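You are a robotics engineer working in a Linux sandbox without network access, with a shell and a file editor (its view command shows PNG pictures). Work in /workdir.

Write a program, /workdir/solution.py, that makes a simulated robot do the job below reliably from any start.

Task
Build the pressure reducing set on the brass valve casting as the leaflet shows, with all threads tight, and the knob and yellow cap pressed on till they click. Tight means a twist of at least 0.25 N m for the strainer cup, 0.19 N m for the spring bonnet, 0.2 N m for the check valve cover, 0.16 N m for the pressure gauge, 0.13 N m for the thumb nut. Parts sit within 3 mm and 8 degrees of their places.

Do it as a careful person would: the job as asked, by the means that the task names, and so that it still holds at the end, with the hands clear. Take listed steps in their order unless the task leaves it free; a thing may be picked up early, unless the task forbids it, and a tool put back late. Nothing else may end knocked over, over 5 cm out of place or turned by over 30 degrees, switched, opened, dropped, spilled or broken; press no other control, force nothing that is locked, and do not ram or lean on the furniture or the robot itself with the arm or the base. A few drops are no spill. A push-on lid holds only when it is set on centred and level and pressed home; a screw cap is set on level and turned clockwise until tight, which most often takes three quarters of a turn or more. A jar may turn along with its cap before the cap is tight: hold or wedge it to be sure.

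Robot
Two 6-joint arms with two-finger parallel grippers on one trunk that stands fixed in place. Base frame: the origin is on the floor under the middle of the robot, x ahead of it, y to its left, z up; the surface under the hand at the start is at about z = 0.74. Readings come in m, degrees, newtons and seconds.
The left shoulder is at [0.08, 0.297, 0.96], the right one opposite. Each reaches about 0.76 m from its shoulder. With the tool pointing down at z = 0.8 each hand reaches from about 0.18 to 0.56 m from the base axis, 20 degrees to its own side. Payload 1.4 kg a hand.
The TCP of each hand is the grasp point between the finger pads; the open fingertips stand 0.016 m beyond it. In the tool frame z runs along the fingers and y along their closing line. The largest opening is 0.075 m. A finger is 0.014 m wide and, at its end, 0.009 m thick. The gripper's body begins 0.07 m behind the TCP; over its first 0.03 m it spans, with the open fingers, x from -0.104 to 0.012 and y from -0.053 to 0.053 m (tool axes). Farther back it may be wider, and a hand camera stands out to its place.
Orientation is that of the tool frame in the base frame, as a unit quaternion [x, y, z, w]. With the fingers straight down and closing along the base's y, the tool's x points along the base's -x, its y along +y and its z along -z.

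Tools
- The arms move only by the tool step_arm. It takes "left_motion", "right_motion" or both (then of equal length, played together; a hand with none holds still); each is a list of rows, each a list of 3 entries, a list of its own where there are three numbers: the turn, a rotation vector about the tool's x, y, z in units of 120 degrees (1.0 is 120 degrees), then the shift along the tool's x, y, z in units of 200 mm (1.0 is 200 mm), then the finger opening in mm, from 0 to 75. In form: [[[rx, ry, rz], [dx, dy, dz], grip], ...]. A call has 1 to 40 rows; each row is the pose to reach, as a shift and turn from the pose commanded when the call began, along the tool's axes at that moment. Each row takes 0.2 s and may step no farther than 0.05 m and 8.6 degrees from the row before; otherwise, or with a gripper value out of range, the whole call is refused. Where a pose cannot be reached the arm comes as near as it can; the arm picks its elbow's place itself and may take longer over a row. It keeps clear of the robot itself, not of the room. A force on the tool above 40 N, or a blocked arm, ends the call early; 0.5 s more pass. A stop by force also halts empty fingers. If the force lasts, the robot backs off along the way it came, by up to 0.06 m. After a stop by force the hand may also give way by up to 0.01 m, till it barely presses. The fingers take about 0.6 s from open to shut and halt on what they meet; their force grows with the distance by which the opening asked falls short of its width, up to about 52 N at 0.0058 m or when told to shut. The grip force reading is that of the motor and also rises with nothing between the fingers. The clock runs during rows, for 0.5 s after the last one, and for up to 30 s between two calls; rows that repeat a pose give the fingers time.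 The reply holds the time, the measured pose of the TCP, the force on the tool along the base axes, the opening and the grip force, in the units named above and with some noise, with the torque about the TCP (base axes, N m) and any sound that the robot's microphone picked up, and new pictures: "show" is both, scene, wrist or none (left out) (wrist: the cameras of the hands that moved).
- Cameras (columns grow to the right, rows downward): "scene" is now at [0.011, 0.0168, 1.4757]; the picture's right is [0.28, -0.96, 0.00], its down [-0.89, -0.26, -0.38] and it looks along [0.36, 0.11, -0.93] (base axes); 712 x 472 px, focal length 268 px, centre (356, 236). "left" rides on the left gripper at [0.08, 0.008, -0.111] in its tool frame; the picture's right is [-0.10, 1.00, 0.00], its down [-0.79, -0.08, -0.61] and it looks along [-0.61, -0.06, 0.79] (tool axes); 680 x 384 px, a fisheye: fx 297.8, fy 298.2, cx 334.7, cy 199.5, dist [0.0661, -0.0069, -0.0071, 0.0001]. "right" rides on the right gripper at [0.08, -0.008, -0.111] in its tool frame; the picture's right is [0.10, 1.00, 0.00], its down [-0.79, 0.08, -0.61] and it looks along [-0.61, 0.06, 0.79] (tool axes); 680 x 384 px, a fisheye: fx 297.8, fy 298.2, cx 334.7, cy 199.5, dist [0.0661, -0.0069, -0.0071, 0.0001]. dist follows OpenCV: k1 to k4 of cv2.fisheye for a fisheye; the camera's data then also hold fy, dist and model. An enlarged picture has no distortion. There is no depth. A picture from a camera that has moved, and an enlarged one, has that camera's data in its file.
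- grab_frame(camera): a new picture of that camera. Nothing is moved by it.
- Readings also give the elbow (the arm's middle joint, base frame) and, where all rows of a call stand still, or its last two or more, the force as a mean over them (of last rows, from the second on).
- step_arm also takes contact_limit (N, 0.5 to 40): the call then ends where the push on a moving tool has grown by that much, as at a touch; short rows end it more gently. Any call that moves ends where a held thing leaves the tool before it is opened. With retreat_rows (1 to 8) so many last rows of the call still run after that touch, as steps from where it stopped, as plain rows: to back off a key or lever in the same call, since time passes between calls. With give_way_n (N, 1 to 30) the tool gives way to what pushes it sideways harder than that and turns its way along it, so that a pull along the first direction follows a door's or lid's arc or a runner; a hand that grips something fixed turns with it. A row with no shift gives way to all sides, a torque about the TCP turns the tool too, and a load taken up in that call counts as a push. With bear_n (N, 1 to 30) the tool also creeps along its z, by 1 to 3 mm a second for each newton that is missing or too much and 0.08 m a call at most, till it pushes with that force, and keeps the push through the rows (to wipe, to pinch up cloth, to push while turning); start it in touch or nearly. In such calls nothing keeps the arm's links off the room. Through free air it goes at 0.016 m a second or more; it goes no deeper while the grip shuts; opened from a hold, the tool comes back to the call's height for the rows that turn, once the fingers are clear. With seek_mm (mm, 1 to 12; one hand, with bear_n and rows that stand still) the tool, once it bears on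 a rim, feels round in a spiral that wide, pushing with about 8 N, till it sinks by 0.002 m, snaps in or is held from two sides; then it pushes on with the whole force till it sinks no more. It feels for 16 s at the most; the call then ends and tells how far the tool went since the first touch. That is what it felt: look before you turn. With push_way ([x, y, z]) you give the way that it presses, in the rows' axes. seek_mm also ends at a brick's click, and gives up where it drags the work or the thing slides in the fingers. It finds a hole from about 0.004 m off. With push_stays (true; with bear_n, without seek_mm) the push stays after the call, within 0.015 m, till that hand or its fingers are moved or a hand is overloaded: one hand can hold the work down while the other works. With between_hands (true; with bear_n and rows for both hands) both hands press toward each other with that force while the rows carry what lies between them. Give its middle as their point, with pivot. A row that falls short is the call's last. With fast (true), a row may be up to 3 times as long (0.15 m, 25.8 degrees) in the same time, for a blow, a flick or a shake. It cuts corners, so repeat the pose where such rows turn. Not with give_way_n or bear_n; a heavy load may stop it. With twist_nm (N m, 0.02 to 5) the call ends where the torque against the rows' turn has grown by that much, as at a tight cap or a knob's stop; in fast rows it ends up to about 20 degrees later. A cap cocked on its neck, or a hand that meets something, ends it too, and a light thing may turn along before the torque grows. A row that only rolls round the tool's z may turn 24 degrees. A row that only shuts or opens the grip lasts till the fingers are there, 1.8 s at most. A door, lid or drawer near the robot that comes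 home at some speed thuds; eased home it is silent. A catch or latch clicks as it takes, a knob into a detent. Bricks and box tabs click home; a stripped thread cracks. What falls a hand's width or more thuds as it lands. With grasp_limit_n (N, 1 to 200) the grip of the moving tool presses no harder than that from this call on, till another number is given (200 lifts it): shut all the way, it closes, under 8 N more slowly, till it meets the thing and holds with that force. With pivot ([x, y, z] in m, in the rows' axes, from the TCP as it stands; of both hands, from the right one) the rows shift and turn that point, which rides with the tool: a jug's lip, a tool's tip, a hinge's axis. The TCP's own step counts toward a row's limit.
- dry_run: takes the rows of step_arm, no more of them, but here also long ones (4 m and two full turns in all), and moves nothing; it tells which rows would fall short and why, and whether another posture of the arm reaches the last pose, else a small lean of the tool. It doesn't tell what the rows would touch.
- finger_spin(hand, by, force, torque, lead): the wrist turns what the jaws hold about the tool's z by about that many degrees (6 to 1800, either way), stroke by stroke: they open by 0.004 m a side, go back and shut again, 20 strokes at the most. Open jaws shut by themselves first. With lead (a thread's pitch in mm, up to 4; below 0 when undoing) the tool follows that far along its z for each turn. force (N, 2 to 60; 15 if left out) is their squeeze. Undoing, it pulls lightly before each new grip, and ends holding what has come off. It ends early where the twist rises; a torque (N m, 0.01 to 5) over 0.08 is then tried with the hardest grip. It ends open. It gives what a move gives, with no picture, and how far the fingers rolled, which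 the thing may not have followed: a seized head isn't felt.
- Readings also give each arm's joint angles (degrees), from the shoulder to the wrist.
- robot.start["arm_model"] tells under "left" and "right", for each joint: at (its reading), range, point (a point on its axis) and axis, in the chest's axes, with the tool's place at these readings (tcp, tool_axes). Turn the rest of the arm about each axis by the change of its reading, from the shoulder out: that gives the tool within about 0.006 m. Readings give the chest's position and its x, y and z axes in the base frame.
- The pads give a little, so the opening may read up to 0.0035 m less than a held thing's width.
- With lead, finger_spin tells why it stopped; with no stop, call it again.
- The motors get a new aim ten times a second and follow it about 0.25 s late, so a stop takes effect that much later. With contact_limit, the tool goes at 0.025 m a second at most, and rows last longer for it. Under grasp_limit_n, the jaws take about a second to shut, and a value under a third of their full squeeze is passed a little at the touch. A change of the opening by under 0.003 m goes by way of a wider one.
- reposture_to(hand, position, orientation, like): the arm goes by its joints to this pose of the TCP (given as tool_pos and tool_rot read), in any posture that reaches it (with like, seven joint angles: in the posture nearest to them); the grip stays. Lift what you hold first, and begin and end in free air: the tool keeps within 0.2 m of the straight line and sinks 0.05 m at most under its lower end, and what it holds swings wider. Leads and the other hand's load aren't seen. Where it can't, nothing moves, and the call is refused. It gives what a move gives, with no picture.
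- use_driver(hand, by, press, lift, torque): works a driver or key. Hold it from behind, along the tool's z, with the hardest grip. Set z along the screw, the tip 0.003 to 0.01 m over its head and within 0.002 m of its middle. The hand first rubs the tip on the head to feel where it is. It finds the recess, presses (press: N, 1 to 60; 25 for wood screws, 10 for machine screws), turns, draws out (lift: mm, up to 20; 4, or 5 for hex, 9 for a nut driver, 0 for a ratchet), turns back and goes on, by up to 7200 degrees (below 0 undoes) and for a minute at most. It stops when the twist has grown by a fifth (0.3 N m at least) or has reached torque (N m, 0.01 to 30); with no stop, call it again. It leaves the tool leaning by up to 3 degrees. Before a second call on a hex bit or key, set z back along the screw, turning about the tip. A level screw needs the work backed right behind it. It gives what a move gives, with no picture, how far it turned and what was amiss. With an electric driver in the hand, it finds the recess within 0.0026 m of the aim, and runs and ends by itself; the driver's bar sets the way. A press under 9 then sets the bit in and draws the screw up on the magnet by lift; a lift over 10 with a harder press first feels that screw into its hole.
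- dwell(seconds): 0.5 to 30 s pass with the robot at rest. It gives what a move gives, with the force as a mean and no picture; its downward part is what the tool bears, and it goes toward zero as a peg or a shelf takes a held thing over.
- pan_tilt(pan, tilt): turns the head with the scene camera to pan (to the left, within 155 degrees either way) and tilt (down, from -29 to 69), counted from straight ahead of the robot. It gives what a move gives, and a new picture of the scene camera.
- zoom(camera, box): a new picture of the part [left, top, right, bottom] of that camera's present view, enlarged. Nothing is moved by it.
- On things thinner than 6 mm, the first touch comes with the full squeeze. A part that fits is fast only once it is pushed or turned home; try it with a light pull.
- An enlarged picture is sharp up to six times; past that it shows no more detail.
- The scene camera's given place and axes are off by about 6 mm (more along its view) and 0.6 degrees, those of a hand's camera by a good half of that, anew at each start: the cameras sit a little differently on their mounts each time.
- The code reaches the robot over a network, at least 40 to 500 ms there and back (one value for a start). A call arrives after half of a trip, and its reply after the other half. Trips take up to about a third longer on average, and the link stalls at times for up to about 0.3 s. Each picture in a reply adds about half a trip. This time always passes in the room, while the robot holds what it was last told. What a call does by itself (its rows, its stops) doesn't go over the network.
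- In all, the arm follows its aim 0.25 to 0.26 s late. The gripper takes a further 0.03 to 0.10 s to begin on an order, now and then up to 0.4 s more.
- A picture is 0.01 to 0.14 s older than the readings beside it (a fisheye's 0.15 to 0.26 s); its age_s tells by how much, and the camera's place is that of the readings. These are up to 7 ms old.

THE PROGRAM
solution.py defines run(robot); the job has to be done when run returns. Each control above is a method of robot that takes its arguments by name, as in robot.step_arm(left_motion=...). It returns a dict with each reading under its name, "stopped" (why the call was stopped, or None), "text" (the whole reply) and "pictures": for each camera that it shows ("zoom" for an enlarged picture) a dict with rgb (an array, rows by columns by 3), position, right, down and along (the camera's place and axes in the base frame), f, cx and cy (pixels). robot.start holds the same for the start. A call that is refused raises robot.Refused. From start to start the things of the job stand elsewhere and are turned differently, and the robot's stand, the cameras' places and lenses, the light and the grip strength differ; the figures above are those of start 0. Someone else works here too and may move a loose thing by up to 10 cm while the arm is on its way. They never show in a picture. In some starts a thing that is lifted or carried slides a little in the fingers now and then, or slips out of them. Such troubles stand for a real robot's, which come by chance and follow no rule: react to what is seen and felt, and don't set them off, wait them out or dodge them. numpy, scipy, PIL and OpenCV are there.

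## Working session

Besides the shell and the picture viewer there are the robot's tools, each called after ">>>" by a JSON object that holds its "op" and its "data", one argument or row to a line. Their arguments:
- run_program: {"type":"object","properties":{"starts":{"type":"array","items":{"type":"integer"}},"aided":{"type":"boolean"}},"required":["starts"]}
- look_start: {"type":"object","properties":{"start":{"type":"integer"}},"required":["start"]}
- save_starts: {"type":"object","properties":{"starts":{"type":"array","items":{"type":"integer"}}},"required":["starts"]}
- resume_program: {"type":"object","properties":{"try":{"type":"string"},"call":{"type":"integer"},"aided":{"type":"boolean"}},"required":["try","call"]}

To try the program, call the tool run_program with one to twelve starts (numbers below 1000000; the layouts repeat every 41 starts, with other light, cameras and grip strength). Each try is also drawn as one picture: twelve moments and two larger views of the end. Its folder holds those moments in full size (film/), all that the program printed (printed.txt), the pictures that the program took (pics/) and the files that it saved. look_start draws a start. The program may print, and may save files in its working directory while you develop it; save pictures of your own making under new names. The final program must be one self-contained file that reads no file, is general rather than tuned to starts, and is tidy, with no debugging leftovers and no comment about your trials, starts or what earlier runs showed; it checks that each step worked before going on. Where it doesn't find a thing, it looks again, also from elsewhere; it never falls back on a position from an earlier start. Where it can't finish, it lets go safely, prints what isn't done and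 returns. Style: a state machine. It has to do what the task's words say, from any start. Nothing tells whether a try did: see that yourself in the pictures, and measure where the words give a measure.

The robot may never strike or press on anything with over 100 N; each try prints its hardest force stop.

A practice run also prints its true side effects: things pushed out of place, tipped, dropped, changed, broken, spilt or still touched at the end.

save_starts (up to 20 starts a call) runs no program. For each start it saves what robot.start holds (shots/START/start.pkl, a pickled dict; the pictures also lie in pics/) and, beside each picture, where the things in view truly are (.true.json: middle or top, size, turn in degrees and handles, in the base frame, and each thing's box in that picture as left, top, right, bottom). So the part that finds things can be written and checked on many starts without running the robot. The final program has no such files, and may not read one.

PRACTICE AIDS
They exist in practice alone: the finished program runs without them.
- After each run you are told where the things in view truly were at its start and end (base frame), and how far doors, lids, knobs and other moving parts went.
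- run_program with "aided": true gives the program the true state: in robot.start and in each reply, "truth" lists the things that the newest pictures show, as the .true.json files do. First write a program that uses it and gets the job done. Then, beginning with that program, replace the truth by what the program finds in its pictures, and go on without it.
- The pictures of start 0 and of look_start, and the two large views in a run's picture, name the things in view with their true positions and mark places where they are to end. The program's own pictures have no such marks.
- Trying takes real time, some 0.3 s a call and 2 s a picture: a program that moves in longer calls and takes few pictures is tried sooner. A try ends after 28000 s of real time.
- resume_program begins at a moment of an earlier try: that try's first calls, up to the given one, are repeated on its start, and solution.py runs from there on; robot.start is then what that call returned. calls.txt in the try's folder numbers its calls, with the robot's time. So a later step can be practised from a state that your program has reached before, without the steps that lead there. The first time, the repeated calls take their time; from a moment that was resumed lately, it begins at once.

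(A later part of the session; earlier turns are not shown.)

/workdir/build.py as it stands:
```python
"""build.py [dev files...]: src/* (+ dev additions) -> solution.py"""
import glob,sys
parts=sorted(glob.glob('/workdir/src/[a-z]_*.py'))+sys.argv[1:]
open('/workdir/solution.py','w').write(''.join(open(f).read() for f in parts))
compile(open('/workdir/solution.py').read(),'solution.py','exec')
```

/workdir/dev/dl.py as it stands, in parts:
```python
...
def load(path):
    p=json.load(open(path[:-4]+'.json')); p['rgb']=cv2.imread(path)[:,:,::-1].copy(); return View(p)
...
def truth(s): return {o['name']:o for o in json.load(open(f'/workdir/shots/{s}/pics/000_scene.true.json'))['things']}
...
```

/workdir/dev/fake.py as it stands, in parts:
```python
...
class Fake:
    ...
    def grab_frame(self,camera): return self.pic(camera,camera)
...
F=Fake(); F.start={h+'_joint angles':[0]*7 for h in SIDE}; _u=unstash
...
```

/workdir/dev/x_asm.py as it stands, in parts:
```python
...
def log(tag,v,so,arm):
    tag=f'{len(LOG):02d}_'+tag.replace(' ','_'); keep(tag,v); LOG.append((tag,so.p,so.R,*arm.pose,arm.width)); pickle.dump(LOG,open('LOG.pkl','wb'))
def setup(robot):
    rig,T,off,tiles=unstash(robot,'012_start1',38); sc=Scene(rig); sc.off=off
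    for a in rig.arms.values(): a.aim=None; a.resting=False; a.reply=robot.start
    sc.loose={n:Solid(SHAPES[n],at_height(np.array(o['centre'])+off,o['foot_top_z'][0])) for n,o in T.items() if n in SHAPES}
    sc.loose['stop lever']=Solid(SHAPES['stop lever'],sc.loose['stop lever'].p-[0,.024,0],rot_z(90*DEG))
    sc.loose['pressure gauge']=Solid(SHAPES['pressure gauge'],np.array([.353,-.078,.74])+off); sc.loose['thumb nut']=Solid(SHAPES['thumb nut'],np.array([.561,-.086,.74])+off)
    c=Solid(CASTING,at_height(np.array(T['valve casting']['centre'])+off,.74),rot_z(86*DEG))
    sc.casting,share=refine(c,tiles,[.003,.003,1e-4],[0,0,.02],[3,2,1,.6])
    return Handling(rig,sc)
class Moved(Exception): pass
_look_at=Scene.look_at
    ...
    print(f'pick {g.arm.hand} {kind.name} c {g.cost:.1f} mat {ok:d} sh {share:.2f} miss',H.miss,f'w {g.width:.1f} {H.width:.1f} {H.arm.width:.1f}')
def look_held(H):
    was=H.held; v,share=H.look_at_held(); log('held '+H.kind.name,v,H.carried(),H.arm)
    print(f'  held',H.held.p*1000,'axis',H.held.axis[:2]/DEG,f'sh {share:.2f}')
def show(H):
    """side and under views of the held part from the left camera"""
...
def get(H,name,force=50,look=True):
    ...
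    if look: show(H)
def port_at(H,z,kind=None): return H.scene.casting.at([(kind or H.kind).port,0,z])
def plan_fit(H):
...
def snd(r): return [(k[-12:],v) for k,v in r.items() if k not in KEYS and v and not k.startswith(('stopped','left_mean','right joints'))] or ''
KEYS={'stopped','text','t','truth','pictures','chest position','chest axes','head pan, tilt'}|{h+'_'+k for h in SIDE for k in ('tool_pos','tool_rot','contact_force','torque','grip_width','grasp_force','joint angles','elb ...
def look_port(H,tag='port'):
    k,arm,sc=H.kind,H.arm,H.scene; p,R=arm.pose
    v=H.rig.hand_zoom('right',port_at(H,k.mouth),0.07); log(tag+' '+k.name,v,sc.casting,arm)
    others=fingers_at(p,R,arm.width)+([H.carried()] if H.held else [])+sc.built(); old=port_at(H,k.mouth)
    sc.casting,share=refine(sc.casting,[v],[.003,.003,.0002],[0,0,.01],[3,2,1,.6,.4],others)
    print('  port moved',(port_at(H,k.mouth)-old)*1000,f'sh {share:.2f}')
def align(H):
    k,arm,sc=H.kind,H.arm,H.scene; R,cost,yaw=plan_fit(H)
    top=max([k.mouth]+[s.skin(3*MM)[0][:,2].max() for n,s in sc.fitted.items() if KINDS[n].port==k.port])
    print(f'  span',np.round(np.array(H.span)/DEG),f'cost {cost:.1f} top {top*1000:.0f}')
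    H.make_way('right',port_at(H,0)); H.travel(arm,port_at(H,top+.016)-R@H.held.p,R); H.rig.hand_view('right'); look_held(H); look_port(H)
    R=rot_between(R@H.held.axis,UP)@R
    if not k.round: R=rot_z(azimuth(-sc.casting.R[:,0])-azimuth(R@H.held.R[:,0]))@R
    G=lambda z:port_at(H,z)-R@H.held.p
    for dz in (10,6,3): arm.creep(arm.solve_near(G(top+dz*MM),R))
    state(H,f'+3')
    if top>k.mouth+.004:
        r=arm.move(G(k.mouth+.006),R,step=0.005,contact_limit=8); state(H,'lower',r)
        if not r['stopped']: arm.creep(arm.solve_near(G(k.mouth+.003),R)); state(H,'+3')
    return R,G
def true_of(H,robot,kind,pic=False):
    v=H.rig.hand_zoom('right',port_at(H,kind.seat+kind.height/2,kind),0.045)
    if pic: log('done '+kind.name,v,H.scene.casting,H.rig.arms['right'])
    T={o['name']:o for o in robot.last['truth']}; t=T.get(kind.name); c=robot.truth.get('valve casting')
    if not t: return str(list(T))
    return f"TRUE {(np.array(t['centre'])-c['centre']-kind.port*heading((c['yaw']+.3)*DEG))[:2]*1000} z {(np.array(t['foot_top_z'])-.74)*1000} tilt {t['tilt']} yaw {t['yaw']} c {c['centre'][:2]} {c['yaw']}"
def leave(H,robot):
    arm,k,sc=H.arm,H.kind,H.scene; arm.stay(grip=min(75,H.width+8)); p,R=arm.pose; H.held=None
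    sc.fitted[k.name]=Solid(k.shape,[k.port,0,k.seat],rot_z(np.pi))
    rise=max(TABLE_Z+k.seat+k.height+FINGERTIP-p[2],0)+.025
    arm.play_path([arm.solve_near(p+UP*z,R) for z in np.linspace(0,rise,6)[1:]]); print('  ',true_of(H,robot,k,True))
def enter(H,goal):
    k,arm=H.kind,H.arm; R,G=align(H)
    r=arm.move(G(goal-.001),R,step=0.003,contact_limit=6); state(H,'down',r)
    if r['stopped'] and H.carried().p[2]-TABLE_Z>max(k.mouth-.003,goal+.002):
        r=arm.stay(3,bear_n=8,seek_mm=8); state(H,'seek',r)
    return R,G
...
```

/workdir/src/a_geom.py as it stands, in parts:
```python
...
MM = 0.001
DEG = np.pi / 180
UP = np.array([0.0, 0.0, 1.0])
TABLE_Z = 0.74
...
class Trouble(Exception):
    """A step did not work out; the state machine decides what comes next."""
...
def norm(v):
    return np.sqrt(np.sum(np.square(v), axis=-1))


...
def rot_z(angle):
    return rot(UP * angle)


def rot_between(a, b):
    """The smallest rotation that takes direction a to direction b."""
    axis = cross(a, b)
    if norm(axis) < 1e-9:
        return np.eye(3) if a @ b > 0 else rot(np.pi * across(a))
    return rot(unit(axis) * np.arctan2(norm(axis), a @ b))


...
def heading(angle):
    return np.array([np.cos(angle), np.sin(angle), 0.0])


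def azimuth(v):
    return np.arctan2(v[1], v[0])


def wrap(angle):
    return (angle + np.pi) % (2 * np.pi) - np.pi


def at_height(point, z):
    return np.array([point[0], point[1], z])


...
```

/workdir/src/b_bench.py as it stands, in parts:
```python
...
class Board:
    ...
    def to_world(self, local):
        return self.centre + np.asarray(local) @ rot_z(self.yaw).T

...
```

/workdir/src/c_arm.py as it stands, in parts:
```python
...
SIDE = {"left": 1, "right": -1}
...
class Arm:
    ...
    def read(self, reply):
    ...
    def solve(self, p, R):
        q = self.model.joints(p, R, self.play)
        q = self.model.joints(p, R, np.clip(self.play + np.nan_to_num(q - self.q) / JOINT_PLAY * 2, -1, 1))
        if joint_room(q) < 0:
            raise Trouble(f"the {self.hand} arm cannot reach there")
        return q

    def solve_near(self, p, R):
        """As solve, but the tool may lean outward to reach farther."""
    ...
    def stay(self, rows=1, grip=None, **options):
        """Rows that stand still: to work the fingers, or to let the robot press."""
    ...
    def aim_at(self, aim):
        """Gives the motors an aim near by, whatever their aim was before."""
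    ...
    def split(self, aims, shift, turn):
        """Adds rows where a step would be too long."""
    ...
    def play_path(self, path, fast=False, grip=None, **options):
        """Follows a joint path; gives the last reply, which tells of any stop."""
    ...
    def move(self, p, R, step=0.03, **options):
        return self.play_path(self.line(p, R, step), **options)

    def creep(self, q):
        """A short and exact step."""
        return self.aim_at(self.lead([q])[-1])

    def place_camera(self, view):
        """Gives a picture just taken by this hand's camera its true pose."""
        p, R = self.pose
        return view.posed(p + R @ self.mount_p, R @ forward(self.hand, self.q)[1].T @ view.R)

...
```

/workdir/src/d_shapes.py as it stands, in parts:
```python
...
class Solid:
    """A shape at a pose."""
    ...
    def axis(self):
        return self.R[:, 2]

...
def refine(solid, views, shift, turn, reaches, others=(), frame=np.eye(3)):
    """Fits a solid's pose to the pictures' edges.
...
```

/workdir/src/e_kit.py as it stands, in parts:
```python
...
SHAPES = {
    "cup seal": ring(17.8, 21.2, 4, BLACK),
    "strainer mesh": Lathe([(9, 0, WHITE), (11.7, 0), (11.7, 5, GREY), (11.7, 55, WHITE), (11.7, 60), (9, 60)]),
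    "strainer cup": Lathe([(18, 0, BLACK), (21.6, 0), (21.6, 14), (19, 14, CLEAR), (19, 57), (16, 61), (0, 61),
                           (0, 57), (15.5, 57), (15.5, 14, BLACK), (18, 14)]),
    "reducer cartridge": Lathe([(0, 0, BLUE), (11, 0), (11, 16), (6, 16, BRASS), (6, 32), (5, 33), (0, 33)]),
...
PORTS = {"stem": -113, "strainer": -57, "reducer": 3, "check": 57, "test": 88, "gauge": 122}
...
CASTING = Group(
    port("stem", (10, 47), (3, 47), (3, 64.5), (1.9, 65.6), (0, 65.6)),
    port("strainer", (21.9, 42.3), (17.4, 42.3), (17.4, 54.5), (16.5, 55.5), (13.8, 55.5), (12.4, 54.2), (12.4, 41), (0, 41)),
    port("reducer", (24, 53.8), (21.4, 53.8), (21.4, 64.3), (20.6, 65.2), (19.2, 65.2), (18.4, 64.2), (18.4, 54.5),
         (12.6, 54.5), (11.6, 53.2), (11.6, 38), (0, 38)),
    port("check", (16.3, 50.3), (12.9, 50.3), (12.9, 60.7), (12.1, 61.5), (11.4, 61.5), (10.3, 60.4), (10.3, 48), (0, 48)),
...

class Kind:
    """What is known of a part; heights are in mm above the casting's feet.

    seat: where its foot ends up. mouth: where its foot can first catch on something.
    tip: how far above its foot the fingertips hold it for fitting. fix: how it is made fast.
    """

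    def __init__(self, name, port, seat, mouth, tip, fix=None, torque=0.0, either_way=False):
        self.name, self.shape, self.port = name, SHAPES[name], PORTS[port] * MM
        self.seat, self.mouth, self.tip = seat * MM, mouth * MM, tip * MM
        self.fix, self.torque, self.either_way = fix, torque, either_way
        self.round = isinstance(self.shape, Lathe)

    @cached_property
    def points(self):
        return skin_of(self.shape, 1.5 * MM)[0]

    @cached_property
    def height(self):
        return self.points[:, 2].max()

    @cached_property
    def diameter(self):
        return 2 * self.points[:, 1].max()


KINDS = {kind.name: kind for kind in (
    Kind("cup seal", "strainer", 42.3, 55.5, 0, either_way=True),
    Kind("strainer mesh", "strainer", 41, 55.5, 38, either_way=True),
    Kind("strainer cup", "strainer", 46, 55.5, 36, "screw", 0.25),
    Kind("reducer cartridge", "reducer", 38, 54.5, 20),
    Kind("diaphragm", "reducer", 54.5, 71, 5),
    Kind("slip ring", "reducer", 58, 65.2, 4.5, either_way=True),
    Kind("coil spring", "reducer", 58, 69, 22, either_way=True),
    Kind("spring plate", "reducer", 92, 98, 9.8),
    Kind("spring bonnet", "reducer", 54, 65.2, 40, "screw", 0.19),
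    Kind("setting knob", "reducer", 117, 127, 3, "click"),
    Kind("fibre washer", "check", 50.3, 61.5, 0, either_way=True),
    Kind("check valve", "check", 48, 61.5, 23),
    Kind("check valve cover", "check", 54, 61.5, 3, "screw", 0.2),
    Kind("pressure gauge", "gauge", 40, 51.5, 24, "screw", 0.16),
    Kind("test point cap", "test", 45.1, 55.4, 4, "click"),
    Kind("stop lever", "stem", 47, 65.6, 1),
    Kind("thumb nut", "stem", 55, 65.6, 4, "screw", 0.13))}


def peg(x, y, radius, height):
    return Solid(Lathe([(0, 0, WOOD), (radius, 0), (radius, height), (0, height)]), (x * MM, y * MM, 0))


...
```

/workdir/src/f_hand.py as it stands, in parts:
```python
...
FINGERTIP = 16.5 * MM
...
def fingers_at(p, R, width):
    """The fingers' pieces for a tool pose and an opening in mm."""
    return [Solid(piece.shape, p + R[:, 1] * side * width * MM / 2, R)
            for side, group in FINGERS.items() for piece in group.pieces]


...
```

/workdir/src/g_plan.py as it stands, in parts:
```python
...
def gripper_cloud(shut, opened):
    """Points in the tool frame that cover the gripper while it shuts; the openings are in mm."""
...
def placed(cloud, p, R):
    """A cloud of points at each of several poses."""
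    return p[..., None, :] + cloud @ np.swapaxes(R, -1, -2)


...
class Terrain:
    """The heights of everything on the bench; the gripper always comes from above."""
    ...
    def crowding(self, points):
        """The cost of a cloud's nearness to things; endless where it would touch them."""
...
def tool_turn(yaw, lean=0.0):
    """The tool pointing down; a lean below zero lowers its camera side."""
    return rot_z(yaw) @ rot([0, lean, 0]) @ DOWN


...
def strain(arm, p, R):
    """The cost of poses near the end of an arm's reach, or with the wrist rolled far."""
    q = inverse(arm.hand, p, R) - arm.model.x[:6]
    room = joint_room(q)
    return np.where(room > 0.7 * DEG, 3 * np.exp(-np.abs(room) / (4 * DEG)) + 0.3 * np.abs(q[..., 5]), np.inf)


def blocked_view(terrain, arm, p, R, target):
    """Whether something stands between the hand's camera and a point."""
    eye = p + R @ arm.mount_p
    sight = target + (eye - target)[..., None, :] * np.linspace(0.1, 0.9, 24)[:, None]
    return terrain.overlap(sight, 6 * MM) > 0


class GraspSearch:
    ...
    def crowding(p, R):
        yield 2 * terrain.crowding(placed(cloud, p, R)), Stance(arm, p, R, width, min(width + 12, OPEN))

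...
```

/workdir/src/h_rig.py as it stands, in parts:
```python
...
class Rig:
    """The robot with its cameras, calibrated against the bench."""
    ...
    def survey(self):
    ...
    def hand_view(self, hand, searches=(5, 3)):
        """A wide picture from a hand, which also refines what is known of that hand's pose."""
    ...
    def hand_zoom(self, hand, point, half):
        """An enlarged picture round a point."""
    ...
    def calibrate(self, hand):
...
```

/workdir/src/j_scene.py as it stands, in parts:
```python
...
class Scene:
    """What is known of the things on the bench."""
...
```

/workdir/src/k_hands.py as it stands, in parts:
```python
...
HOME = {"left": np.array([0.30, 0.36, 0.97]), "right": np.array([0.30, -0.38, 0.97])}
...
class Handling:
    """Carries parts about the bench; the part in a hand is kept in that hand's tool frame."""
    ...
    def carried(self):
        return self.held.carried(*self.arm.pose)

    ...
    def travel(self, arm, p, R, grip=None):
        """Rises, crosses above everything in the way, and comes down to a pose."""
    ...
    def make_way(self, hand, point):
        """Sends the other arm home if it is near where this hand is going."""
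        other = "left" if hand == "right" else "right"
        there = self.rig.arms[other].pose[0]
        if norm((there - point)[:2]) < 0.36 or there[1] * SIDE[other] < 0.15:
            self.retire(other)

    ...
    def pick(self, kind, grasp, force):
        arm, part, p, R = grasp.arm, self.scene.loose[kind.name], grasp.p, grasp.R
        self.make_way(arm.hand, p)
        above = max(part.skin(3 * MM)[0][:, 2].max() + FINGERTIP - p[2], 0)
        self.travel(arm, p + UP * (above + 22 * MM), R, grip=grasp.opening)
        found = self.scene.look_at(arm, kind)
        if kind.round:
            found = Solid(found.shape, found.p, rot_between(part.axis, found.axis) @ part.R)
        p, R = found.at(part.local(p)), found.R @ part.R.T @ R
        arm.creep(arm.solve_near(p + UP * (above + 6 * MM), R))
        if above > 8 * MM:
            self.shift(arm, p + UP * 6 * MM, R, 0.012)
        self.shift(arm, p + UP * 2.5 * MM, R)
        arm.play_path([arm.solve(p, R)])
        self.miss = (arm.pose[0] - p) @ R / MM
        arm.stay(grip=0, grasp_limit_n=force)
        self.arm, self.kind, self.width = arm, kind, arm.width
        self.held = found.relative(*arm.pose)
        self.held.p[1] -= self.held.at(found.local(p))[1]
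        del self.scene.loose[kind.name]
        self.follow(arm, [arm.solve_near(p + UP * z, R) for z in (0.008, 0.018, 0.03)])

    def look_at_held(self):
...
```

View /workdir/tmp/m.png

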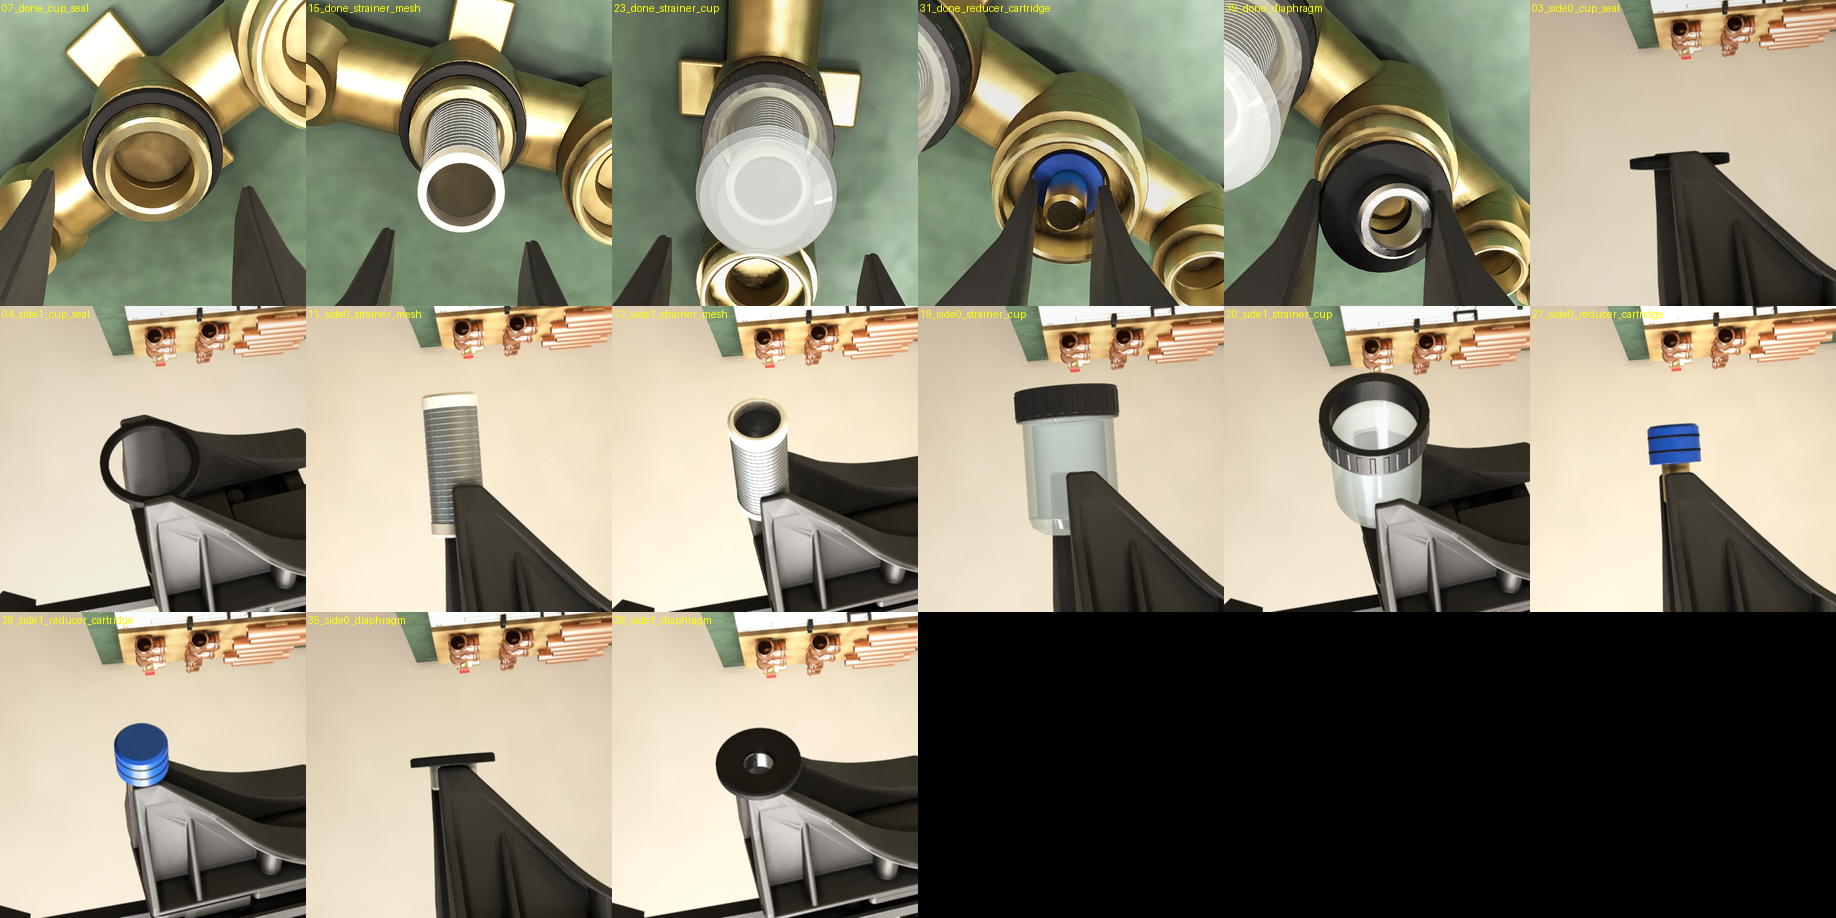

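```bash
cd /workdir && python3 - <<'EOF'
s=open('src/e_kit.py').read()
a=s.index('class Kind:'); b=s.index('    @cached_property\n    def points')
s=s[:a]+'''class Kind:
    """What is known of a part; heights are in mm above the casting's feet.

    seat: where its foot ends up. mouth: where its foot can first catch on something.
    start: where its foot is when it is let go, or when turning or pressing begins.
    tip: how far above its foot the fingertips hold it for fitting. fix: how it is made fast.
    """

    def __init__(self, name, port, seat, start, mouth, tip, fix=None, torque=0.0, either_way=False):
        self.name, self.shape, self.port = name, SHAPES[name], PORTS[port] * MM
        self.seat, self.start, self.mouth, self.tip = seat * MM, start * MM, mouth * MM, tip * MM
        self.fix, self.torque, self.either_way = fix, torque, either_way
        self.round = isinstance(self.shape, Lathe)

'''+s[b:]
a=s.index('KINDS = {'); b=s.index('def peg(')
s=s[:a]+'''KINDS = {kind.name: kind for kind in (
    Kind("cup seal", "strainer", 42.3, 43, 55.5, 0, either_way=True),
    Kind("strainer mesh", "strainer", 37, 38, 55.5, 38, either_way=True),
    Kind("strainer cup", "strainer", 46, 50.5, 55.5, 36, "screw", 0.25),
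    Kind("reducer cartridge", "reducer", 36.5, 41, 54.5, 25),
    Kind("diaphragm", "reducer", 54.5, 60, 69.5, 6.5),
    Kind("slip ring", "reducer", 58, 61, 65.2, 5.5, either_way=True),
    Kind("coil spring", "reducer", 58, 59, 69.5, 22, either_way=True),
    Kind("spring plate", "reducer", 92, 92.5, 98, 10.5),
    Kind("spring bonnet", "reducer", 54, 58.5, 65.2, 40, "screw", 0.19),
    Kind("setting knob", "reducer", 117, 120, 127, 3, "click"),
    Kind("fibre washer", "check", 50.3, 51, 61.5, 0, either_way=True),
    Kind("check valve", "check", 45, 46, 61.5, 25),
    Kind("check valve cover", "check", 54, 57.5, 61.5, 4, "screw", 0.2),
    Kind("test point cap", "test", 45.1, 48, 55.4, 6, "click"),
    Kind("pressure gauge", "gauge", 40, 44, 51.5, 28, "screw", 0.16),
    Kind("stop lever", "stem", 47, 49, 65.6, 1),
    Kind("thumb nut", "stem", 55, 59.5, 65.6, 6, "screw", 0.13))}


'''+s[b:]
open('src/e_kit.py','w').write(s)
s=open('src/k_hands.py').read()
s=s.replace('''        self.shift(arm, p + UP * 2.5 * MM, R)
        arm.play_path([arm.solve(p, R)])
''','''        arm.approach(p + UP * 2.5 * MM, R, 1.0 * MM)
        arm.creep(arm.solve(p, R))
''').replace("self.arm, self.kind, self.width = arm, kind, arm.width","self.arm, self.kind, self.width = arm, kind, grasp.width")
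open('src/k_hands.py','w').write(s)
s=open('src/c_arm.py').read()
s=s.replace('''    def place_camera''','''    def approach(self, p, R, within):
        """Creeps to a pose in free air till it is there, seen from above."""
        for _ in range(4):
            self.creep(self.solve(p, R))
            if norm((self.pose[0] - p) * [1, 1, 0.4]) < within:
                break

    def place_camera''')
open('src/c_arm.py','w').write(s)
EOF
cat > src/l_fit.py <<'EOF'


# ---------------------------------------------------------------- fitting parts to the casting

PITCH = 1.5 * MM
YAW_STEP = 5 * DEG


class Site:
    """A part's place on the casting, and the room that a hand has there."""

    def __init__(self, scene, kind):
        self.scene, self.kind = scene, kind
        casting, built = scene.casting, dict(zip(scene.fitted, scene.built()))
        stack = [name for name in built if KINDS[name].port == kind.port]
        self.top = max([kind.mouth] + [KINDS[name].seat + KINDS[name].height for name in stack])
        pieces = [piece.carried(casting.p, casting.R) for piece in CASTING.pieces
                  if abs(piece.middle[0] - kind.port) > 4 * MM or piece.size > 0.1]
        self.around = Terrain(scene.floor, [*pieces, *[built[name] for name in built if name not in stack],
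                                            *[part for name, part in scene.loose.items() if name != kind.name]])

    def at(self, z):
        return self.scene.casting.at([self.kind.port, 0, z])

    def turn_for(self, held, yaw):
        """The tool's turn that stands the held part upright, and a lever along the casting."""
        R = tool_turn(yaw)
        R = rot_between(R @ held.axis, UP) @ R
        if self.kind.round:
            return R
        return rot_z(azimuth(-self.scene.casting.R[:, 0]) - azimuth(R @ held.R[:, 0])) @ R

    def plan(self, arm, held, width):
        """Gives the cost and yaw of the best stance, and how far the tool can turn from there."""
        kind = self.kind
        yaws = np.arange(-np.pi, np.pi, YAW_STEP) if kind.round else np.zeros(1)
        R = np.array([self.turn_for(held, yaw) for yaw in yaws])
        p = self.at(kind.seat if kind.fix else kind.start) - R @ held.p
        cloud = gripper_cloud(round(width), round(width) + 8)
        room = strain(arm, p, R)
        for k in np.flatnonzero(np.isfinite(room)):
            room[k] += self.around.crowding(placed(cloud, p[k], R[k]))
        cost = room + np.minimum(strain(arm, p + UP * (self.top - kind.start + 0.01), R), 8)
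        cost += 3 * blocked_view(self.around, arm, p + UP * 0.03, R, self.at(kind.mouth + 4 * MM))
        free = room < max(4.5, room.min() + 2)
        back, on = (np.array([np.argmin(np.r_[np.roll(free, -k)[::way][1:46] if way > 0 else
                                              np.roll(free, -k)[:-46:-1], False]) for k in range(len(yaws))])
                    for way in (1, -1))
        if kind.fix == "screw":
            cost += 40 / (back + on + 1) + 3 * np.exp(-on / 12)
        best = cost.argmin()
        return cost[best], yaws[best], -on[best] * YAW_STEP, back[best] * YAW_STEP


class Fitting:
    """Sets the part that the right hand holds in its place and makes it fast."""

    def __init__(self, hands):
        self.hands, self.rig, self.scene = hands, hands.rig, hands.scene
        self.arm, self.kind = hands.arm, hands.kind
        self.site = Site(self.scene, self.kind)
        cost, self.yaw, self.on, self.back = self.site.plan(self.arm, hands.held, hands.width)
        if not np.isfinite(cost):
            raise Trouble(f"there is no room to fit the {self.kind.name}")
        self.R = self.site.turn_for(hands.held, self.yaw)
        self.offset = hands.held.p

    def pose(self, z, turn=0.0):
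        """The tool's pose with the part's foot at this height."""
        R = rot_z(turn) @ self.R
        return self.site.at(z) - R @ self.offset, R

    def foot(self):
        p, R = self.arm.pose
        return (p + R @ self.offset)[2] - TABLE_Z

    def look(self):
        """Finds the hand, the part in it and the port anew."""
        hands, scene = self.hands, self.scene
        self.rig.hand_view("right")
        hands.look_at_held()
        view = self.rig.hand_zoom("right", self.site.at(self.kind.mouth), 0.07)
        others = [*fingers_at(*self.arm.pose, self.arm.width), hands.carried(), *scene.built()]
        scene.casting, share = refine(scene.casting, [view], [0.003, 0.003, 0.0002], [0, 0, 0.01],
                                      (3, 2, 1, 0.6, 0.4), others)
        self.R, self.offset = self.site.turn_for(hands.held, self.yaw), hands.held.p
        return view, share

    def bring(self):
        self.hands.make_way("right", self.site.at(0))
        self.hands.travel(self.arm, *self.pose(self.site.top + 16 * MM))

    def lower(self, z, force):
        return self.arm.move(*self.pose(z), step=0.003, contact_limit=force)

    def line_up(self, z):
        """Comes down to just above a height, with the part over the port's middle."""
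        self.arm.creep(self.arm.solve_near(*self.pose(z + 9 * MM)))
        self.arm.approach(*self.pose(z + 5 * MM), 0.9 * MM)
        self.arm.approach(*self.pose(z + 2 * MM), 0.6 * MM)

    def entered(self):
        return self.foot() < self.kind.start + min(0.4 * (self.kind.mouth - self.kind.start), 2.5 * MM)

    def enter(self):
        kind, arm = self.kind, self.arm
        self.line_up(self.site.top)
        if self.site.top > kind.mouth + 6 * MM and not self.lower(kind.mouth + 5 * MM, 9)["stopped"]:
            arm.approach(*self.pose(kind.mouth + 2 * MM), 0.6 * MM)
        trace("lined up", self)
        r = self.lower(kind.start - (2 * MM if kind.fix else 0), 9)
        trace("down", self, r)
        if not self.entered():
            r = self.lower(kind.start - (2 * MM if kind.fix else 0), 9)
            trace("again", self, r)
        if not self.entered():
            r = arm.stay(3, bear_n=8, seek_mm=8)
            trace("seek", self, r)
        return self.entered()

    def stroke(self, first, last, z, step=8 * DEG, **options):
        turns = np.linspace(first, last, int(abs(last - first) / step) + 2)[1:]
        return self.arm.play_path([self.arm.solve(*self.pose(z, turn)) for turn in turns], **options)

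    def regrip(self, turn, z):
        self.arm.stay(grip=self.hands.width + 8)
        self.stroke(turn, self.back, z, 16 * DEG, fast=True)
        self.arm.approach(*self.pose(z, self.back), 1.0 * MM)
        self.arm.stay(grip=0, grasp_limit_n=200)

    def turned(self):
        turn = azimuth((self.arm.pose[1] @ self.R.T)[:, 0])
        middle = (self.on + self.back) / 2
        return middle + wrap(turn - middle)

    def let_go(self):
        kind, arm, hands = self.kind, self.arm, self.hands
        arm.stay(2, grip=hands.width + 7)
        hands.held = None
        p, R = arm.pose
        clear = TABLE_Z + max(kind.start + kind.height, self.site.top) + FINGERTIP
        heights = np.linspace(p[2], max(clear, p[2]) + 0.02, 7)[1:]
        return arm.play_path([arm.solve_near(at_height(p, z), R) for z in heights])
EOF
cat > dev/h.py <<'EOF'


# ---- dev harness
import pickle, time, sys, io, os, json, traceback
np.set_printoptions(precision=2,suppress=True,linewidth=220)
class Counted:
    def __init__(self,robot,n=0): self.__dict__.update(r=robot,n=n,start=robot.start,Refused=robot.Refused,last=robot.start,t=robot.start.get('t',0),truth={},f=open('CALLS.pkl','wb'),rig=None)
    def __getattr__(self,k):
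        f=getattr(self.r,k)
        def g(**kw):
            rep=f(**kw); self.n+=1; self.last=rep; self.t=rep.get('t',self.t)
            for o in rep.get('truth') or []: self.truth[o['name']]=o
            pickle.dump((self.n,k,kw,{a:b for a,b in rep.items() if a!='pictures'},{h:a.aim for h,a in self.rig.arms.items()} if self.rig else None),self.f); self.f.flush()
            return rep
        return g
class _P(pickle.Pickler):
    def persistent_id(self,o):
        if isinstance(o,(int,float,str,tuple,list,dict,np.ndarray)): return None
        if isinstance(o,Counted): return 'robot'
        if isinstance(o,type) and globals().get(o.__name__) is o: return 'class:'+o.__name__
        if 'KINDS' in globals():
            for k,v in KINDS.items():
                if o is v: return 'kind:'+k
                if o is v.shape: return 'shape:'+k
            if o is CASTING: return 'class:CASTING'
class _U(pickle.Unpickler):
    def persistent_load(self,k): return self.robot if k=='robot' else (KINDS[k[5:]] if k.startswith('kind:') else SHAPES[k[6:]] if k.startswith('shape:') else globals()[k[6:]])
    def find_class(self,m,n):
        return globals()[n] if n in globals() and isinstance(globals()[n],type) else super().find_class(m,n)
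def stash(robot,obj,tag=''):
    with open(f'st_{robot.n}.pkl','wb') as f: _P(f).dump(obj)
    print(f'[stash {robot.n} t={robot.t:.0f} {tag}]')
def unstash(robot,folder,n):
    with open(f'/workdir/runs/{folder}/st_{n}.pkl','rb') as f:
        u=_U(f); u.robot=robot; robot.n=n; return u.load()
def keep(name,v):
    cv2.imwrite(name+'.png',v.rgb[:,:,::-1])
    json.dump(dict(position=v.p.tolist(),right=v.R[:,0].tolist(),down=v.R[:,1].tolist(),along=v.R[:,2].tolist(),f=v.f[0],fy=v.f[1],cx=v.centre[0],cy=v.centre[1],**({} if v.dist is None else dict(dist=v.dist.tolist(),model='fisheye'))),open(name+'.json','w'))
START=int(os.getcwd().split('start')[-1]) if 'start' in os.getcwd() else int(os.environ.get('START',1))
_out=open('OUT.txt','w',buffering=1); _print=print
def print(*a): _print(*a,file=_out)
EOF
python3 - <<'EOF'
s=open('/workdir/dev/x_asm.py').read()
s=s[:s.index('def port_at')]
a=s.index('def setup'); b=s.index('class Moved')
s=s[:a]+'''def setup(robot):
    if 'fake' in os.getcwd():
        rig,T,off,tiles=unstash(robot,'012_start1',38)
        for a in rig.arms.values(): a.aim=None; a.reply=robot.start
    else:
        rig=Rig(robot); robot.rig=rig; tiles=rig.survey(); T=dict(robot.truth)
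        for h in SIDE: rig.calibrate(h); Handling(rig,None); rig.arms[h].play_path([rig.arms[h].solve(HOME[h],tool_turn(0))],fast=True)
        off=at_height(rig.board.to_world([-.038,.140,0])-T['cup seal']['centre'],0)
    sc=Scene(rig); sc.off=off; print('off',off*1000)
'''+s[s.index("    sc.loose={n:"):b]+s[b:]
s=s.replace("    look_held(H)\n    if look: show(H)\n","    look_held(H)\n    if look: show(H)\n")
s+='''
KEYS={'stopped','text','t','truth','pictures','chest position','chest axes','head pan, tilt'}|{h+'_'+k for h in SIDE for k in ('tool_pos','tool_rot','contact_force','torque','grip_width','grasp_force','joint angles','elbow')}
def snd(r): return [(k[-12:],v) for k,v in r.items() if k not in KEYS and v and not k.startswith(('stopped','left_mean','right joints'))] or ''
def trace(tag,F,r=None):
    arm=F.arm; p,R=arm.pose; d=(p+R@F.offset-F.site.at(0))*1000
    print(f'  {tag}',d.round(1),'F',arm.force,f'Tz {arm.torque[2]} w {arm.width:.1f} roll {arm.q[5]/DEG:.0f}',(r['stopped'] or '')[28:60] if r else '',snd(r) if r else '')
def true_of(F,robot,pic=False):
    kind=F.kind; v=F.rig.hand_zoom('right',F.site.at(kind.seat+kind.height/2),0.045)
    if pic: log('done '+kind.name,v,F.scene.casting,F.arm)
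    T={o['name']:o for o in robot.last['truth']}; t=T.get(kind.name); c=robot.truth.get('valve casting')
    if not t: return str(list(T))
    return f"TRUE {(np.array(t['centre'])-c['centre']-kind.port*heading((c['yaw']+.3)*DEG))[:2]*1000} z {(np.array(t['foot_top_z'])-.74)*1000} tilt {t['tilt']} yaw {t['yaw']} c {c['centre'][:2]} {c['yaw']}"
def screw(F,robot,more=()):
    k=F.kind; turn=0; total=0; limits=[k.torque*.8]+list(more)
    for i in range(40):
        z=max(k.start-PITCH*total/2/np.pi,k.seat)
        if turn-F.on<25*DEG: F.regrip(turn,z); turn=F.turned()
        r=F.stroke(turn,F.on,z,step=8*DEG if len(limits)>len(more) else 3*DEG,twist_nm=limits[0],**(dict(bear_n=4) if total<200*DEG else {})); now=F.turned(); total+=turn-now
        trace(f'turn {(turn-now)/DEG:.0f} tot {total/DEG:.0f} lim {limits[0]:.2f}',F,r); turn=now
        if r['stopped']:
            print('      ',true_of(F,robot)); limits.pop(0)
            if not limits: break
            F.arm.aim_at(F.arm.solve(*F.pose(z,turn+3*DEG))); turn=F.turned(); trace('eased',F)
        if total>1800*DEG: break
def fit(H,robot,n,look=False,more=()):
    k=KINDS[n]; get(H,n,200,look); F=Fitting(H); print(f'  yaw {F.yaw/DEG:.0f} span {F.on/DEG:.0f} {F.back/DEG:.0f} top {F.site.top*1000:.0f}')
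    F.bring()
    for attempt in range(3):
        old=F.site.at(0); v,share=F.look(); log('port '+n,v,H.scene.casting,F.arm); print('  port',(F.site.at(0)-old)*1000,f'{share:.2f} held',H.held.p*1000,H.held.axis[:2]/DEG)
        if F.enter(): break
        F.arm.move(*F.pose(F.site.top+.016),step=.008)
    if k.fix=='screw': print('      ',true_of(F,robot)); screw(F,robot,more)
    if k.fix=='click':
        for f in (8,14,20,28):
            r=F.arm.stay(6,bear_n=f); trace(f'bear {f}',F,r); print('      ',true_of(F,robot))
    r=F.let_go(); trace('left',F,r); H.scene.fitted[n]=Solid(k.shape,[k.port,0,k.seat],rot_z(np.pi)); print('  ',true_of(F,robot,True),f't={robot.t:.0f} n={robot.n}')
'''
open('/workdir/dev/x_asm.py','w').write(s)
EOF
cat > dev/x_r.py <<'EOF'
def drag(H,robot):
    A,sc=H.rig.arms['right'],H.scene
    for shift,turn in (([-.02,0,0],0),([-.02,-.01,0],-10),([0,0,0],10)):
        c=sc.casting; R=tool_turn(azimuth(c.R[:,0])+np.pi); p=c.at([.003,0,.044])+UP*FINGERTIP*0+UP*0.0
        p=c.at([-.027,0,.012])+UP*FINGERTIP
        R=tool_turn(azimuth(c.R[:,0])+np.pi); p=c.at([.003,0,.038])+UP*FINGERTIP
        H.travel(A,p+UP*.04,R,grip=70); H.rig.hand_view('right'); H.shift(A,p,R,.01); A.stay(grip=0,grasp_limit_n=200); print('grip',A.width,A.force)
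        r=A.move(p+np.array(shift),rot_z(turn*DEG)@R,step=.004); print('dragged',(A.pose[0]-p)*1000,A.force,A.torque,r['stopped'])
        if turn==10:
            for z in (5,10,15,20): r=A.move(p+UP*z*MM,rot_z(turn*DEG)@R); print('lift',(A.pose[0]-p)*1000,A.force,A.torque,r['stopped'])
            A.move(p,rot_z(turn*DEG)@R,step=.004)
        A.stay(grip=70); p2,R2=A.pose; H.shift(A,p2+UP*.05,R2); robot.grab_frame(camera='scene'); o=robot.truth['valve casting']; print('casting',o)
        sc.casting=Solid(CASTING,at_height(np.array(o['centre'])+sc.off,.74),rot_z(o['yaw']*DEG))
def run(robot):
    robot=Counted(robot); H=setup(robot)
    more=(.3,.4,.5,.7,1.0,1.5)
    jobs={0:[('cup seal',0,()),('strainer cup',0,more)],
          1:[(n,n in('slip ring','coil spring'),()) for n in ('reducer cartridge','diaphragm','slip ring','coil spring','spring plate')]+[('spring bonnet',1,more[:3]),('setting knob',1,())],
          2:[('fibre washer',1,()),('check valve',1,()),('check valve cover',0,more)],
          3:[('test point cap',0,()),('pressure gauge',0,more),('stop lever',0,()),('thumb nut',0,(.2,)+more)]}[START//41]
    try:
        for n,look,m in jobs: fit(H,robot,n,look,m)
        if START==1: drag(H,robot)
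    except Exception as e: print('TROUBLE',traceback.format_exc()[-900:],robot.last['text'][:300] if 'text' in robot.last else '')
EOF
python3 build.py dev/h.py dev/x_asm.py dev/x_r.py && for s in 1 124; do START=$s timeout 500 python3 dev/fake.py 2>&1 | tail -3; tail -12 tmp/fake/OUT.txt; done
```

```text
grip 20.0 [0. 0. 0.]
dragged [-19.57   1.38   3.06] [0. 0. 0.] [0. 0. 0.] None
TROUBLE Traceback (most recent call last):
  File "/workdir/solution.py", line 1993, in run
    if START==1: drag(H,robot)
                 ~~~~^^^^^^^^^
  File "/workdir/solution.py", line 1982, in drag
    A.stay(grip=70); p2,R2=A.pose; H.shift(A,p2+UP*.05,R2); robot.grab_frame(camera='scene'); o=robot.truth['valve casting']; print('casting',o)
                                                                                                ~~~~~~~~~~~^^^^^^^^^^^^^^^^^
KeyError: 'valve casting'
 
calls 168 sim 202.8 cpu 17.837347984313965
       []
  turn 125 tot 125 lim 0.10 [ 0.8  1.2 62.5] F [0. 0. 0.] Tz 0.0 w 20.0 roll 116  
  turn 240 tot 365 lim 0.10 [ 0.9  1.5 62. ] F [0. 0. 0.] Tz 0.0 w 20.0 roll 116  
  turn 240 tot 605 lim 0.10 [ 0.9  1.5 61. ] F [0. 0. 0.] Tz 0.0 w 20.0 roll 116  
  turn 240 tot 845 lim 0.10 [ 0.9  1.5 60. ] F [0. 0. 0.] Tz 0.0 w 20.0 roll 116  
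  turn 240 tot 1085 lim 0.10 [ 0.9  1.5 59. ] F [0. 0. 0.] Tz 0.0 w 20.0 roll 116  
  turn 240 tot 1326 lim 0.10 [ 0.9  1.5 58. ] F [0. 0. 0.] Tz 0.0 w 20.0 roll 116  
  turn 240 tot 1566 lim 0.10 [ 0.9  1.5 58. ] F [0. 0. 0.] Tz 0.0 w 20.0 roll 116  
  turn 240 tot 1806 lim 0.10 [ 0.9  1.5 58. ] F [0. 0. 0.] Tz 0.0 w 20.0 roll 116  
  left [ 6.7  0.8 97.2] F [0. 0. 0.] Tz 0.0 w 26.0 roll 116  
   [] t=461 n=467
calls 424 sim 461.6999999999983 cpu 21.534804344177246
```

>>> {"op": "run_program", "data": {
  "starts": [1,42,83,124],
  "aided": true
}}

```text
start 1: the program ran to its end; ended at 398 s after 256 calls; force stops 0; side effects: pr cup is still touched; picture: runs/022_start1/film.png
truly, at the start (base frame, m): valve casting middle [0.465, -0.198, 0.773], turned 86.0 degrees; strainer mesh middle [0.552, 0.32, 0.794], turned -90.0 degrees; cup seal middle [0.414, 0.32, 0.766], turned -90.0 degrees; reducer cartridge middle [0.48, 0.389, 0.757], turned 51.0 degrees; diaphragm middle [0.414, 0.25, 0.771], turned -90.0 degrees; slip ring middle [0.372, 0.4, 0.745], turned -157.0 degrees; coil spring middle [0.339, 0.325, 0.774], turned -102.0 degrees; spring plate middle [0.363, 0.013, 0.763], turned -54.0 degrees; check valve middle [0.387, 0.182, 0.772], turned -28.0 degrees; fibre washer middle [0.414, 0.11, 0.766], turned -90.0 degrees; stop lever middle [0.35, 0.224, 0.766], turned -90.0 degrees; strainer cup middle [0.541, 0.098, 0.785], turned 9.0 degrees; spring bonnet middle [0.58, 0.261, 0.791], turned 46.0 degrees; setting knob middle [0.538, 0.394, 0.749], turned 76.0 degrees; check valve cover middle [0.352, -0.162, 0.753], turned 94.0 degrees; test point cap middle [0.3, 0.236, 0.748], turned 105.0 degrees
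truly, at the end (base frame, m): valve casting middle [0.465, -0.292, 0.773], turned -42.0 degrees; strainer mesh middle [0.552, 0.32, 0.794], turned -90.0 degrees; cup seal middle [0.422, -0.252, 0.784], turned -99.0 degrees; reducer cartridge middle [0.48, 0.389, 0.757], turned 51.0 degrees; diaphragm middle [0.414, 0.25, 0.771], turned -90.0 degrees; slip ring middle [0.372, 0.4, 0.745], turned -157.0 degrees; coil spring middle [0.339, 0.325, 0.774], turned -102.0 degrees; spring plate middle [0.363, 0.013, 0.763], turned -54.0 degrees; check valve middle [0.387, 0.182, 0.772], turned -28.0 degrees; fibre washer middle [0.414, 0.11, 0.766], turned -90.0 degrees; stop lever middle [0.35, 0.224, 0.766], turned -90.0 degrees; strainer cup middle [0.422, -0.253, 0.816], turned 50.0 degrees; spring bonnet middle [0.58, 0.261, 0.791], turned 46.0 degrees; setting knob middle [0.538, 0.394, 0.749], turned 76.0 degrees; check valve cover middle [0.343, -0.162, 0.753], turned 86.0 degrees; test point cap middle [0.3, 0.236, 0.748], turned 105.0 degrees

start 42: the program ran to its end; ended at 734 s after 530 calls; force stops 0; side effects: none; picture: runs/022_start42/film.png
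truly, at the start (base frame, m): valve casting middle [0.465, -0.198, 0.773], turned 86.0 degrees; strainer mesh middle [0.552, 0.32, 0.794], turned -90.0 degrees; cup seal middle [0.414, 0.32, 0.766], turned -90.0 degrees; reducer cartridge middle [0.48, 0.389, 0.757], turned 52.0 degrees; diaphragm middle [0.414, 0.25, 0.771], turned -90.0 degrees; slip ring middle [0.372, 0.4, 0.745], turned -157.0 degrees; coil spring middle [0.339, 0.325, 0.774], turned -102.0 degrees; spring plate middle [0.363, 0.013, 0.763], turned -54.0 degrees; check valve middle [0.387, 0.182, 0.772], turned -28.0 degrees; fibre washer middle [0.414, 0.11, 0.766], turned -90.0 degrees; stop lever middle [0.35, 0.224, 0.766], turned -90.0 degrees; strainer cup middle [0.541, 0.098, 0.785], turned 9.0 degrees; spring bonnet middle [0.58, 0.261, 0.791], turned 46.0 degrees; setting knob middle [0.538, 0.394, 0.749], turned 76.0 degrees; check valve cover middle [0.352, -0.162, 0.753], turned 94.0 degrees; test point cap middle [0.3, 0.236, 0.748], turned 105.0 degrees
truly, at the end (base frame, m): valve casting middle [0.463, -0.199, 0.773], turned 41.0 degrees; strainer mesh middle [0.552, 0.32, 0.794], turned -90.0 degrees; cup seal middle [0.414, 0.32, 0.766], turned -90.0 degrees; check valve middle [0.387, 0.182, 0.772], turned -28.0 degrees; fibre washer middle [0.414, 0.11, 0.766], turned -90.0 degrees; stop lever middle [0.35, 0.224, 0.766], turned -90.0 degrees; strainer cup middle [0.541, 0.098, 0.785], turned 9.0 degrees; spring bonnet middle [0.464, -0.198, 0.83], turned 46.0 degrees; setting knob middle [0.464, -0.198, 0.864], turned -64.0 degrees; check valve cover middle [0.352, -0.162, 0.753], turned 94.0 degrees; test point cap middle [0.3, 0.236, 0.748], turned 105.0 degrees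; pressure gauge middle [0.354, -0.077, 0.761], turned 126.0 degrees; thumb nut middle [0.594, -0.123, 0.747], turned 136.0 degrees; reducer leaflet middle [0.726, -0.05, 0.873], turned -90.0 degrees; clip pack middle [0.412, 0.54, 0.749], turned -86.0 degrees; reducer kit board middle [0.452, 0.18, 0.754], turned -90.0 degrees

start 83: the program ran to its end; ended at 490 s after 339 calls; force stops 0; side effects: none; picture: runs/022_start83/film.png
truly, at the start (base frame, m): valve casting middle [0.465, -0.198, 0.773], turned 86.0 degrees; strainer mesh middle [0.552, 0.32, 0.794], turned -90.0 degrees; cup seal middle [0.414, 0.32, 0.766], turned -90.0 degrees; reducer cartridge middle [0.48, 0.389, 0.757], turned 51.0 degrees; diaphragm middle [0.414, 0.25, 0.771], turned -90.0 degrees; slip ring middle [0.372, 0.4, 0.745], turned -157.0 degrees; coil spring middle [0.339, 0.325, 0.774], turned -102.0 degrees; spring plate middle [0.363, 0.013, 0.763], turned -54.0 degrees; check valve middle [0.387, 0.182, 0.772], turned -28.0 degrees; fibre washer middle [0.414, 0.11, 0.766], turned -90.0 degrees; stop lever middle [0.35, 0.224, 0.766], turned -90.0 degrees; strainer cup middle [0.541, 0.098, 0.785], turned 9.0 degrees; spring bonnet middle [0.58, 0.261, 0.791], turned 46.0 degrees; setting knob middle [0.538, 0.394, 0.749], turned 76.0 degrees; check valve cover middle [0.352, -0.162, 0.753], turned 94.0 degrees; test point cap middle [0.3, 0.236, 0.748], turned 105.0 degrees
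truly, at the end (base frame, m): valve casting middle [0.474, -0.213, 0.773], turned 66.0 degrees; strainer mesh middle [0.552, 0.32, 0.794], turned -90.0 degrees; cup seal middle [0.414, 0.32, 0.766], turned -90.0 degrees; reducer cartridge middle [0.48, 0.389, 0.757], turned 51.0 degrees; diaphragm middle [0.414, 0.25, 0.771], turned -90.0 degrees; slip ring middle [0.372, 0.4, 0.745], turned -157.0 degrees; coil spring middle [0.339, 0.325, 0.774], turned -102.0 degrees; spring plate middle [0.363, 0.013, 0.763], turned -54.0 degrees; check valve middle [0.496, -0.162, 0.795], turned -109.0 degrees; fibre washer middle [0.495, -0.162, 0.791], turned 31.0 degrees; stop lever middle [0.35, 0.224, 0.766], turned -90.0 degrees; strainer cup middle [0.541, 0.098, 0.785], turned 9.0 degrees; spring bonnet middle [0.58, 0.261, 0.791], turned 46.0 degrees; setting knob middle [0.538, 0.394, 0.749], turned 76.0 degrees; check valve cover middle [0.496, -0.162, 0.806], turned 114.0 degrees; test point cap middle [0.3, 0.236, 0.748], turned 105.0 degrees

start 124: the program ran to its end; ended at 133 s after 136 calls; force stops 0; side effects: none; picture: runs/022_start124/film.png
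truly, at the start (base frame, m): valve casting middle [0.465, -0.198, 0.773], turned 86.0 degrees; strainer mesh middle [0.552, 0.32, 0.794], turned -90.0 degrees; cup seal middle [0.414, 0.32, 0.766], turned -90.0 degrees; reducer cartridge middle [0.48, 0.389, 0.757], turned 52.0 degrees; diaphragm middle [0.414, 0.25, 0.771], turned -90.0 degrees; slip ring middle [0.372, 0.4, 0.745], turned -157.0 degrees; coil spring middle [0.339, 0.325, 0.774], turned -102.0 degrees; spring plate middle [0.363, 0.013, 0.763], turned -54.0 degrees; check valve middle [0.387, 0.182, 0.772], turned -28.0 degrees; fibre washer middle [0.414, 0.11, 0.766], turned -90.0 degrees; stop lever middle [0.35, 0.224, 0.766], turned -90.0 degrees; strainer cup middle [0.541, 0.098, 0.785], turned 9.0 degrees; spring bonnet middle [0.58, 0.261, 0.791], turned 46.0 degrees; setting knob middle [0.538, 0.394, 0.749], turned 76.0 degrees; check valve cover middle [0.352, -0.162, 0.753], turned 94.0 degrees; test point cap middle [0.3, 0.236, 0.748], turned 105.0 degrees
truly, at the end (base frame, m): valve casting middle [0.465, -0.198, 0.773], turned 86.0 degrees; strainer mesh middle [0.552, 0.32, 0.794], turned -90.0 degrees; cup seal middle [0.414, 0.32, 0.766], turned -90.0 degrees; reducer cartridge middle [0.48, 0.389, 0.757], turned 52.0 degrees; diaphragm middle [0.414, 0.25, 0.771], turned -90.0 degrees; slip ring middle [0.372, 0.4, 0.745], turned -157.0 degrees; coil spring middle [0.339, 0.325, 0.774], turned -102.0 degrees; spring plate middle [0.363, 0.013, 0.763], turned -54.0 degrees; check valve middle [0.387, 0.182, 0.772], turned -28.0 degrees; fibre washer middle [0.414, 0.11, 0.766], turned -90.0 degrees; stop lever middle [0.35, 0.224, 0.766], turned -90.0 degrees; strainer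 cup middle [0.541, 0.098, 0.785], turned 9.0 degrees; spring bonnet middle [0.58, 0.261, 0.791], turned 46.0 degrees; setting knob middle [0.538, 0.394, 0.749], turned 76.0 degrees; check valve cover middle [0.352, -0.162, 0.753], turned 94.0 degrees; test point cap middle [0.472, -0.111, 0.793], turned 85.0 degrees
```

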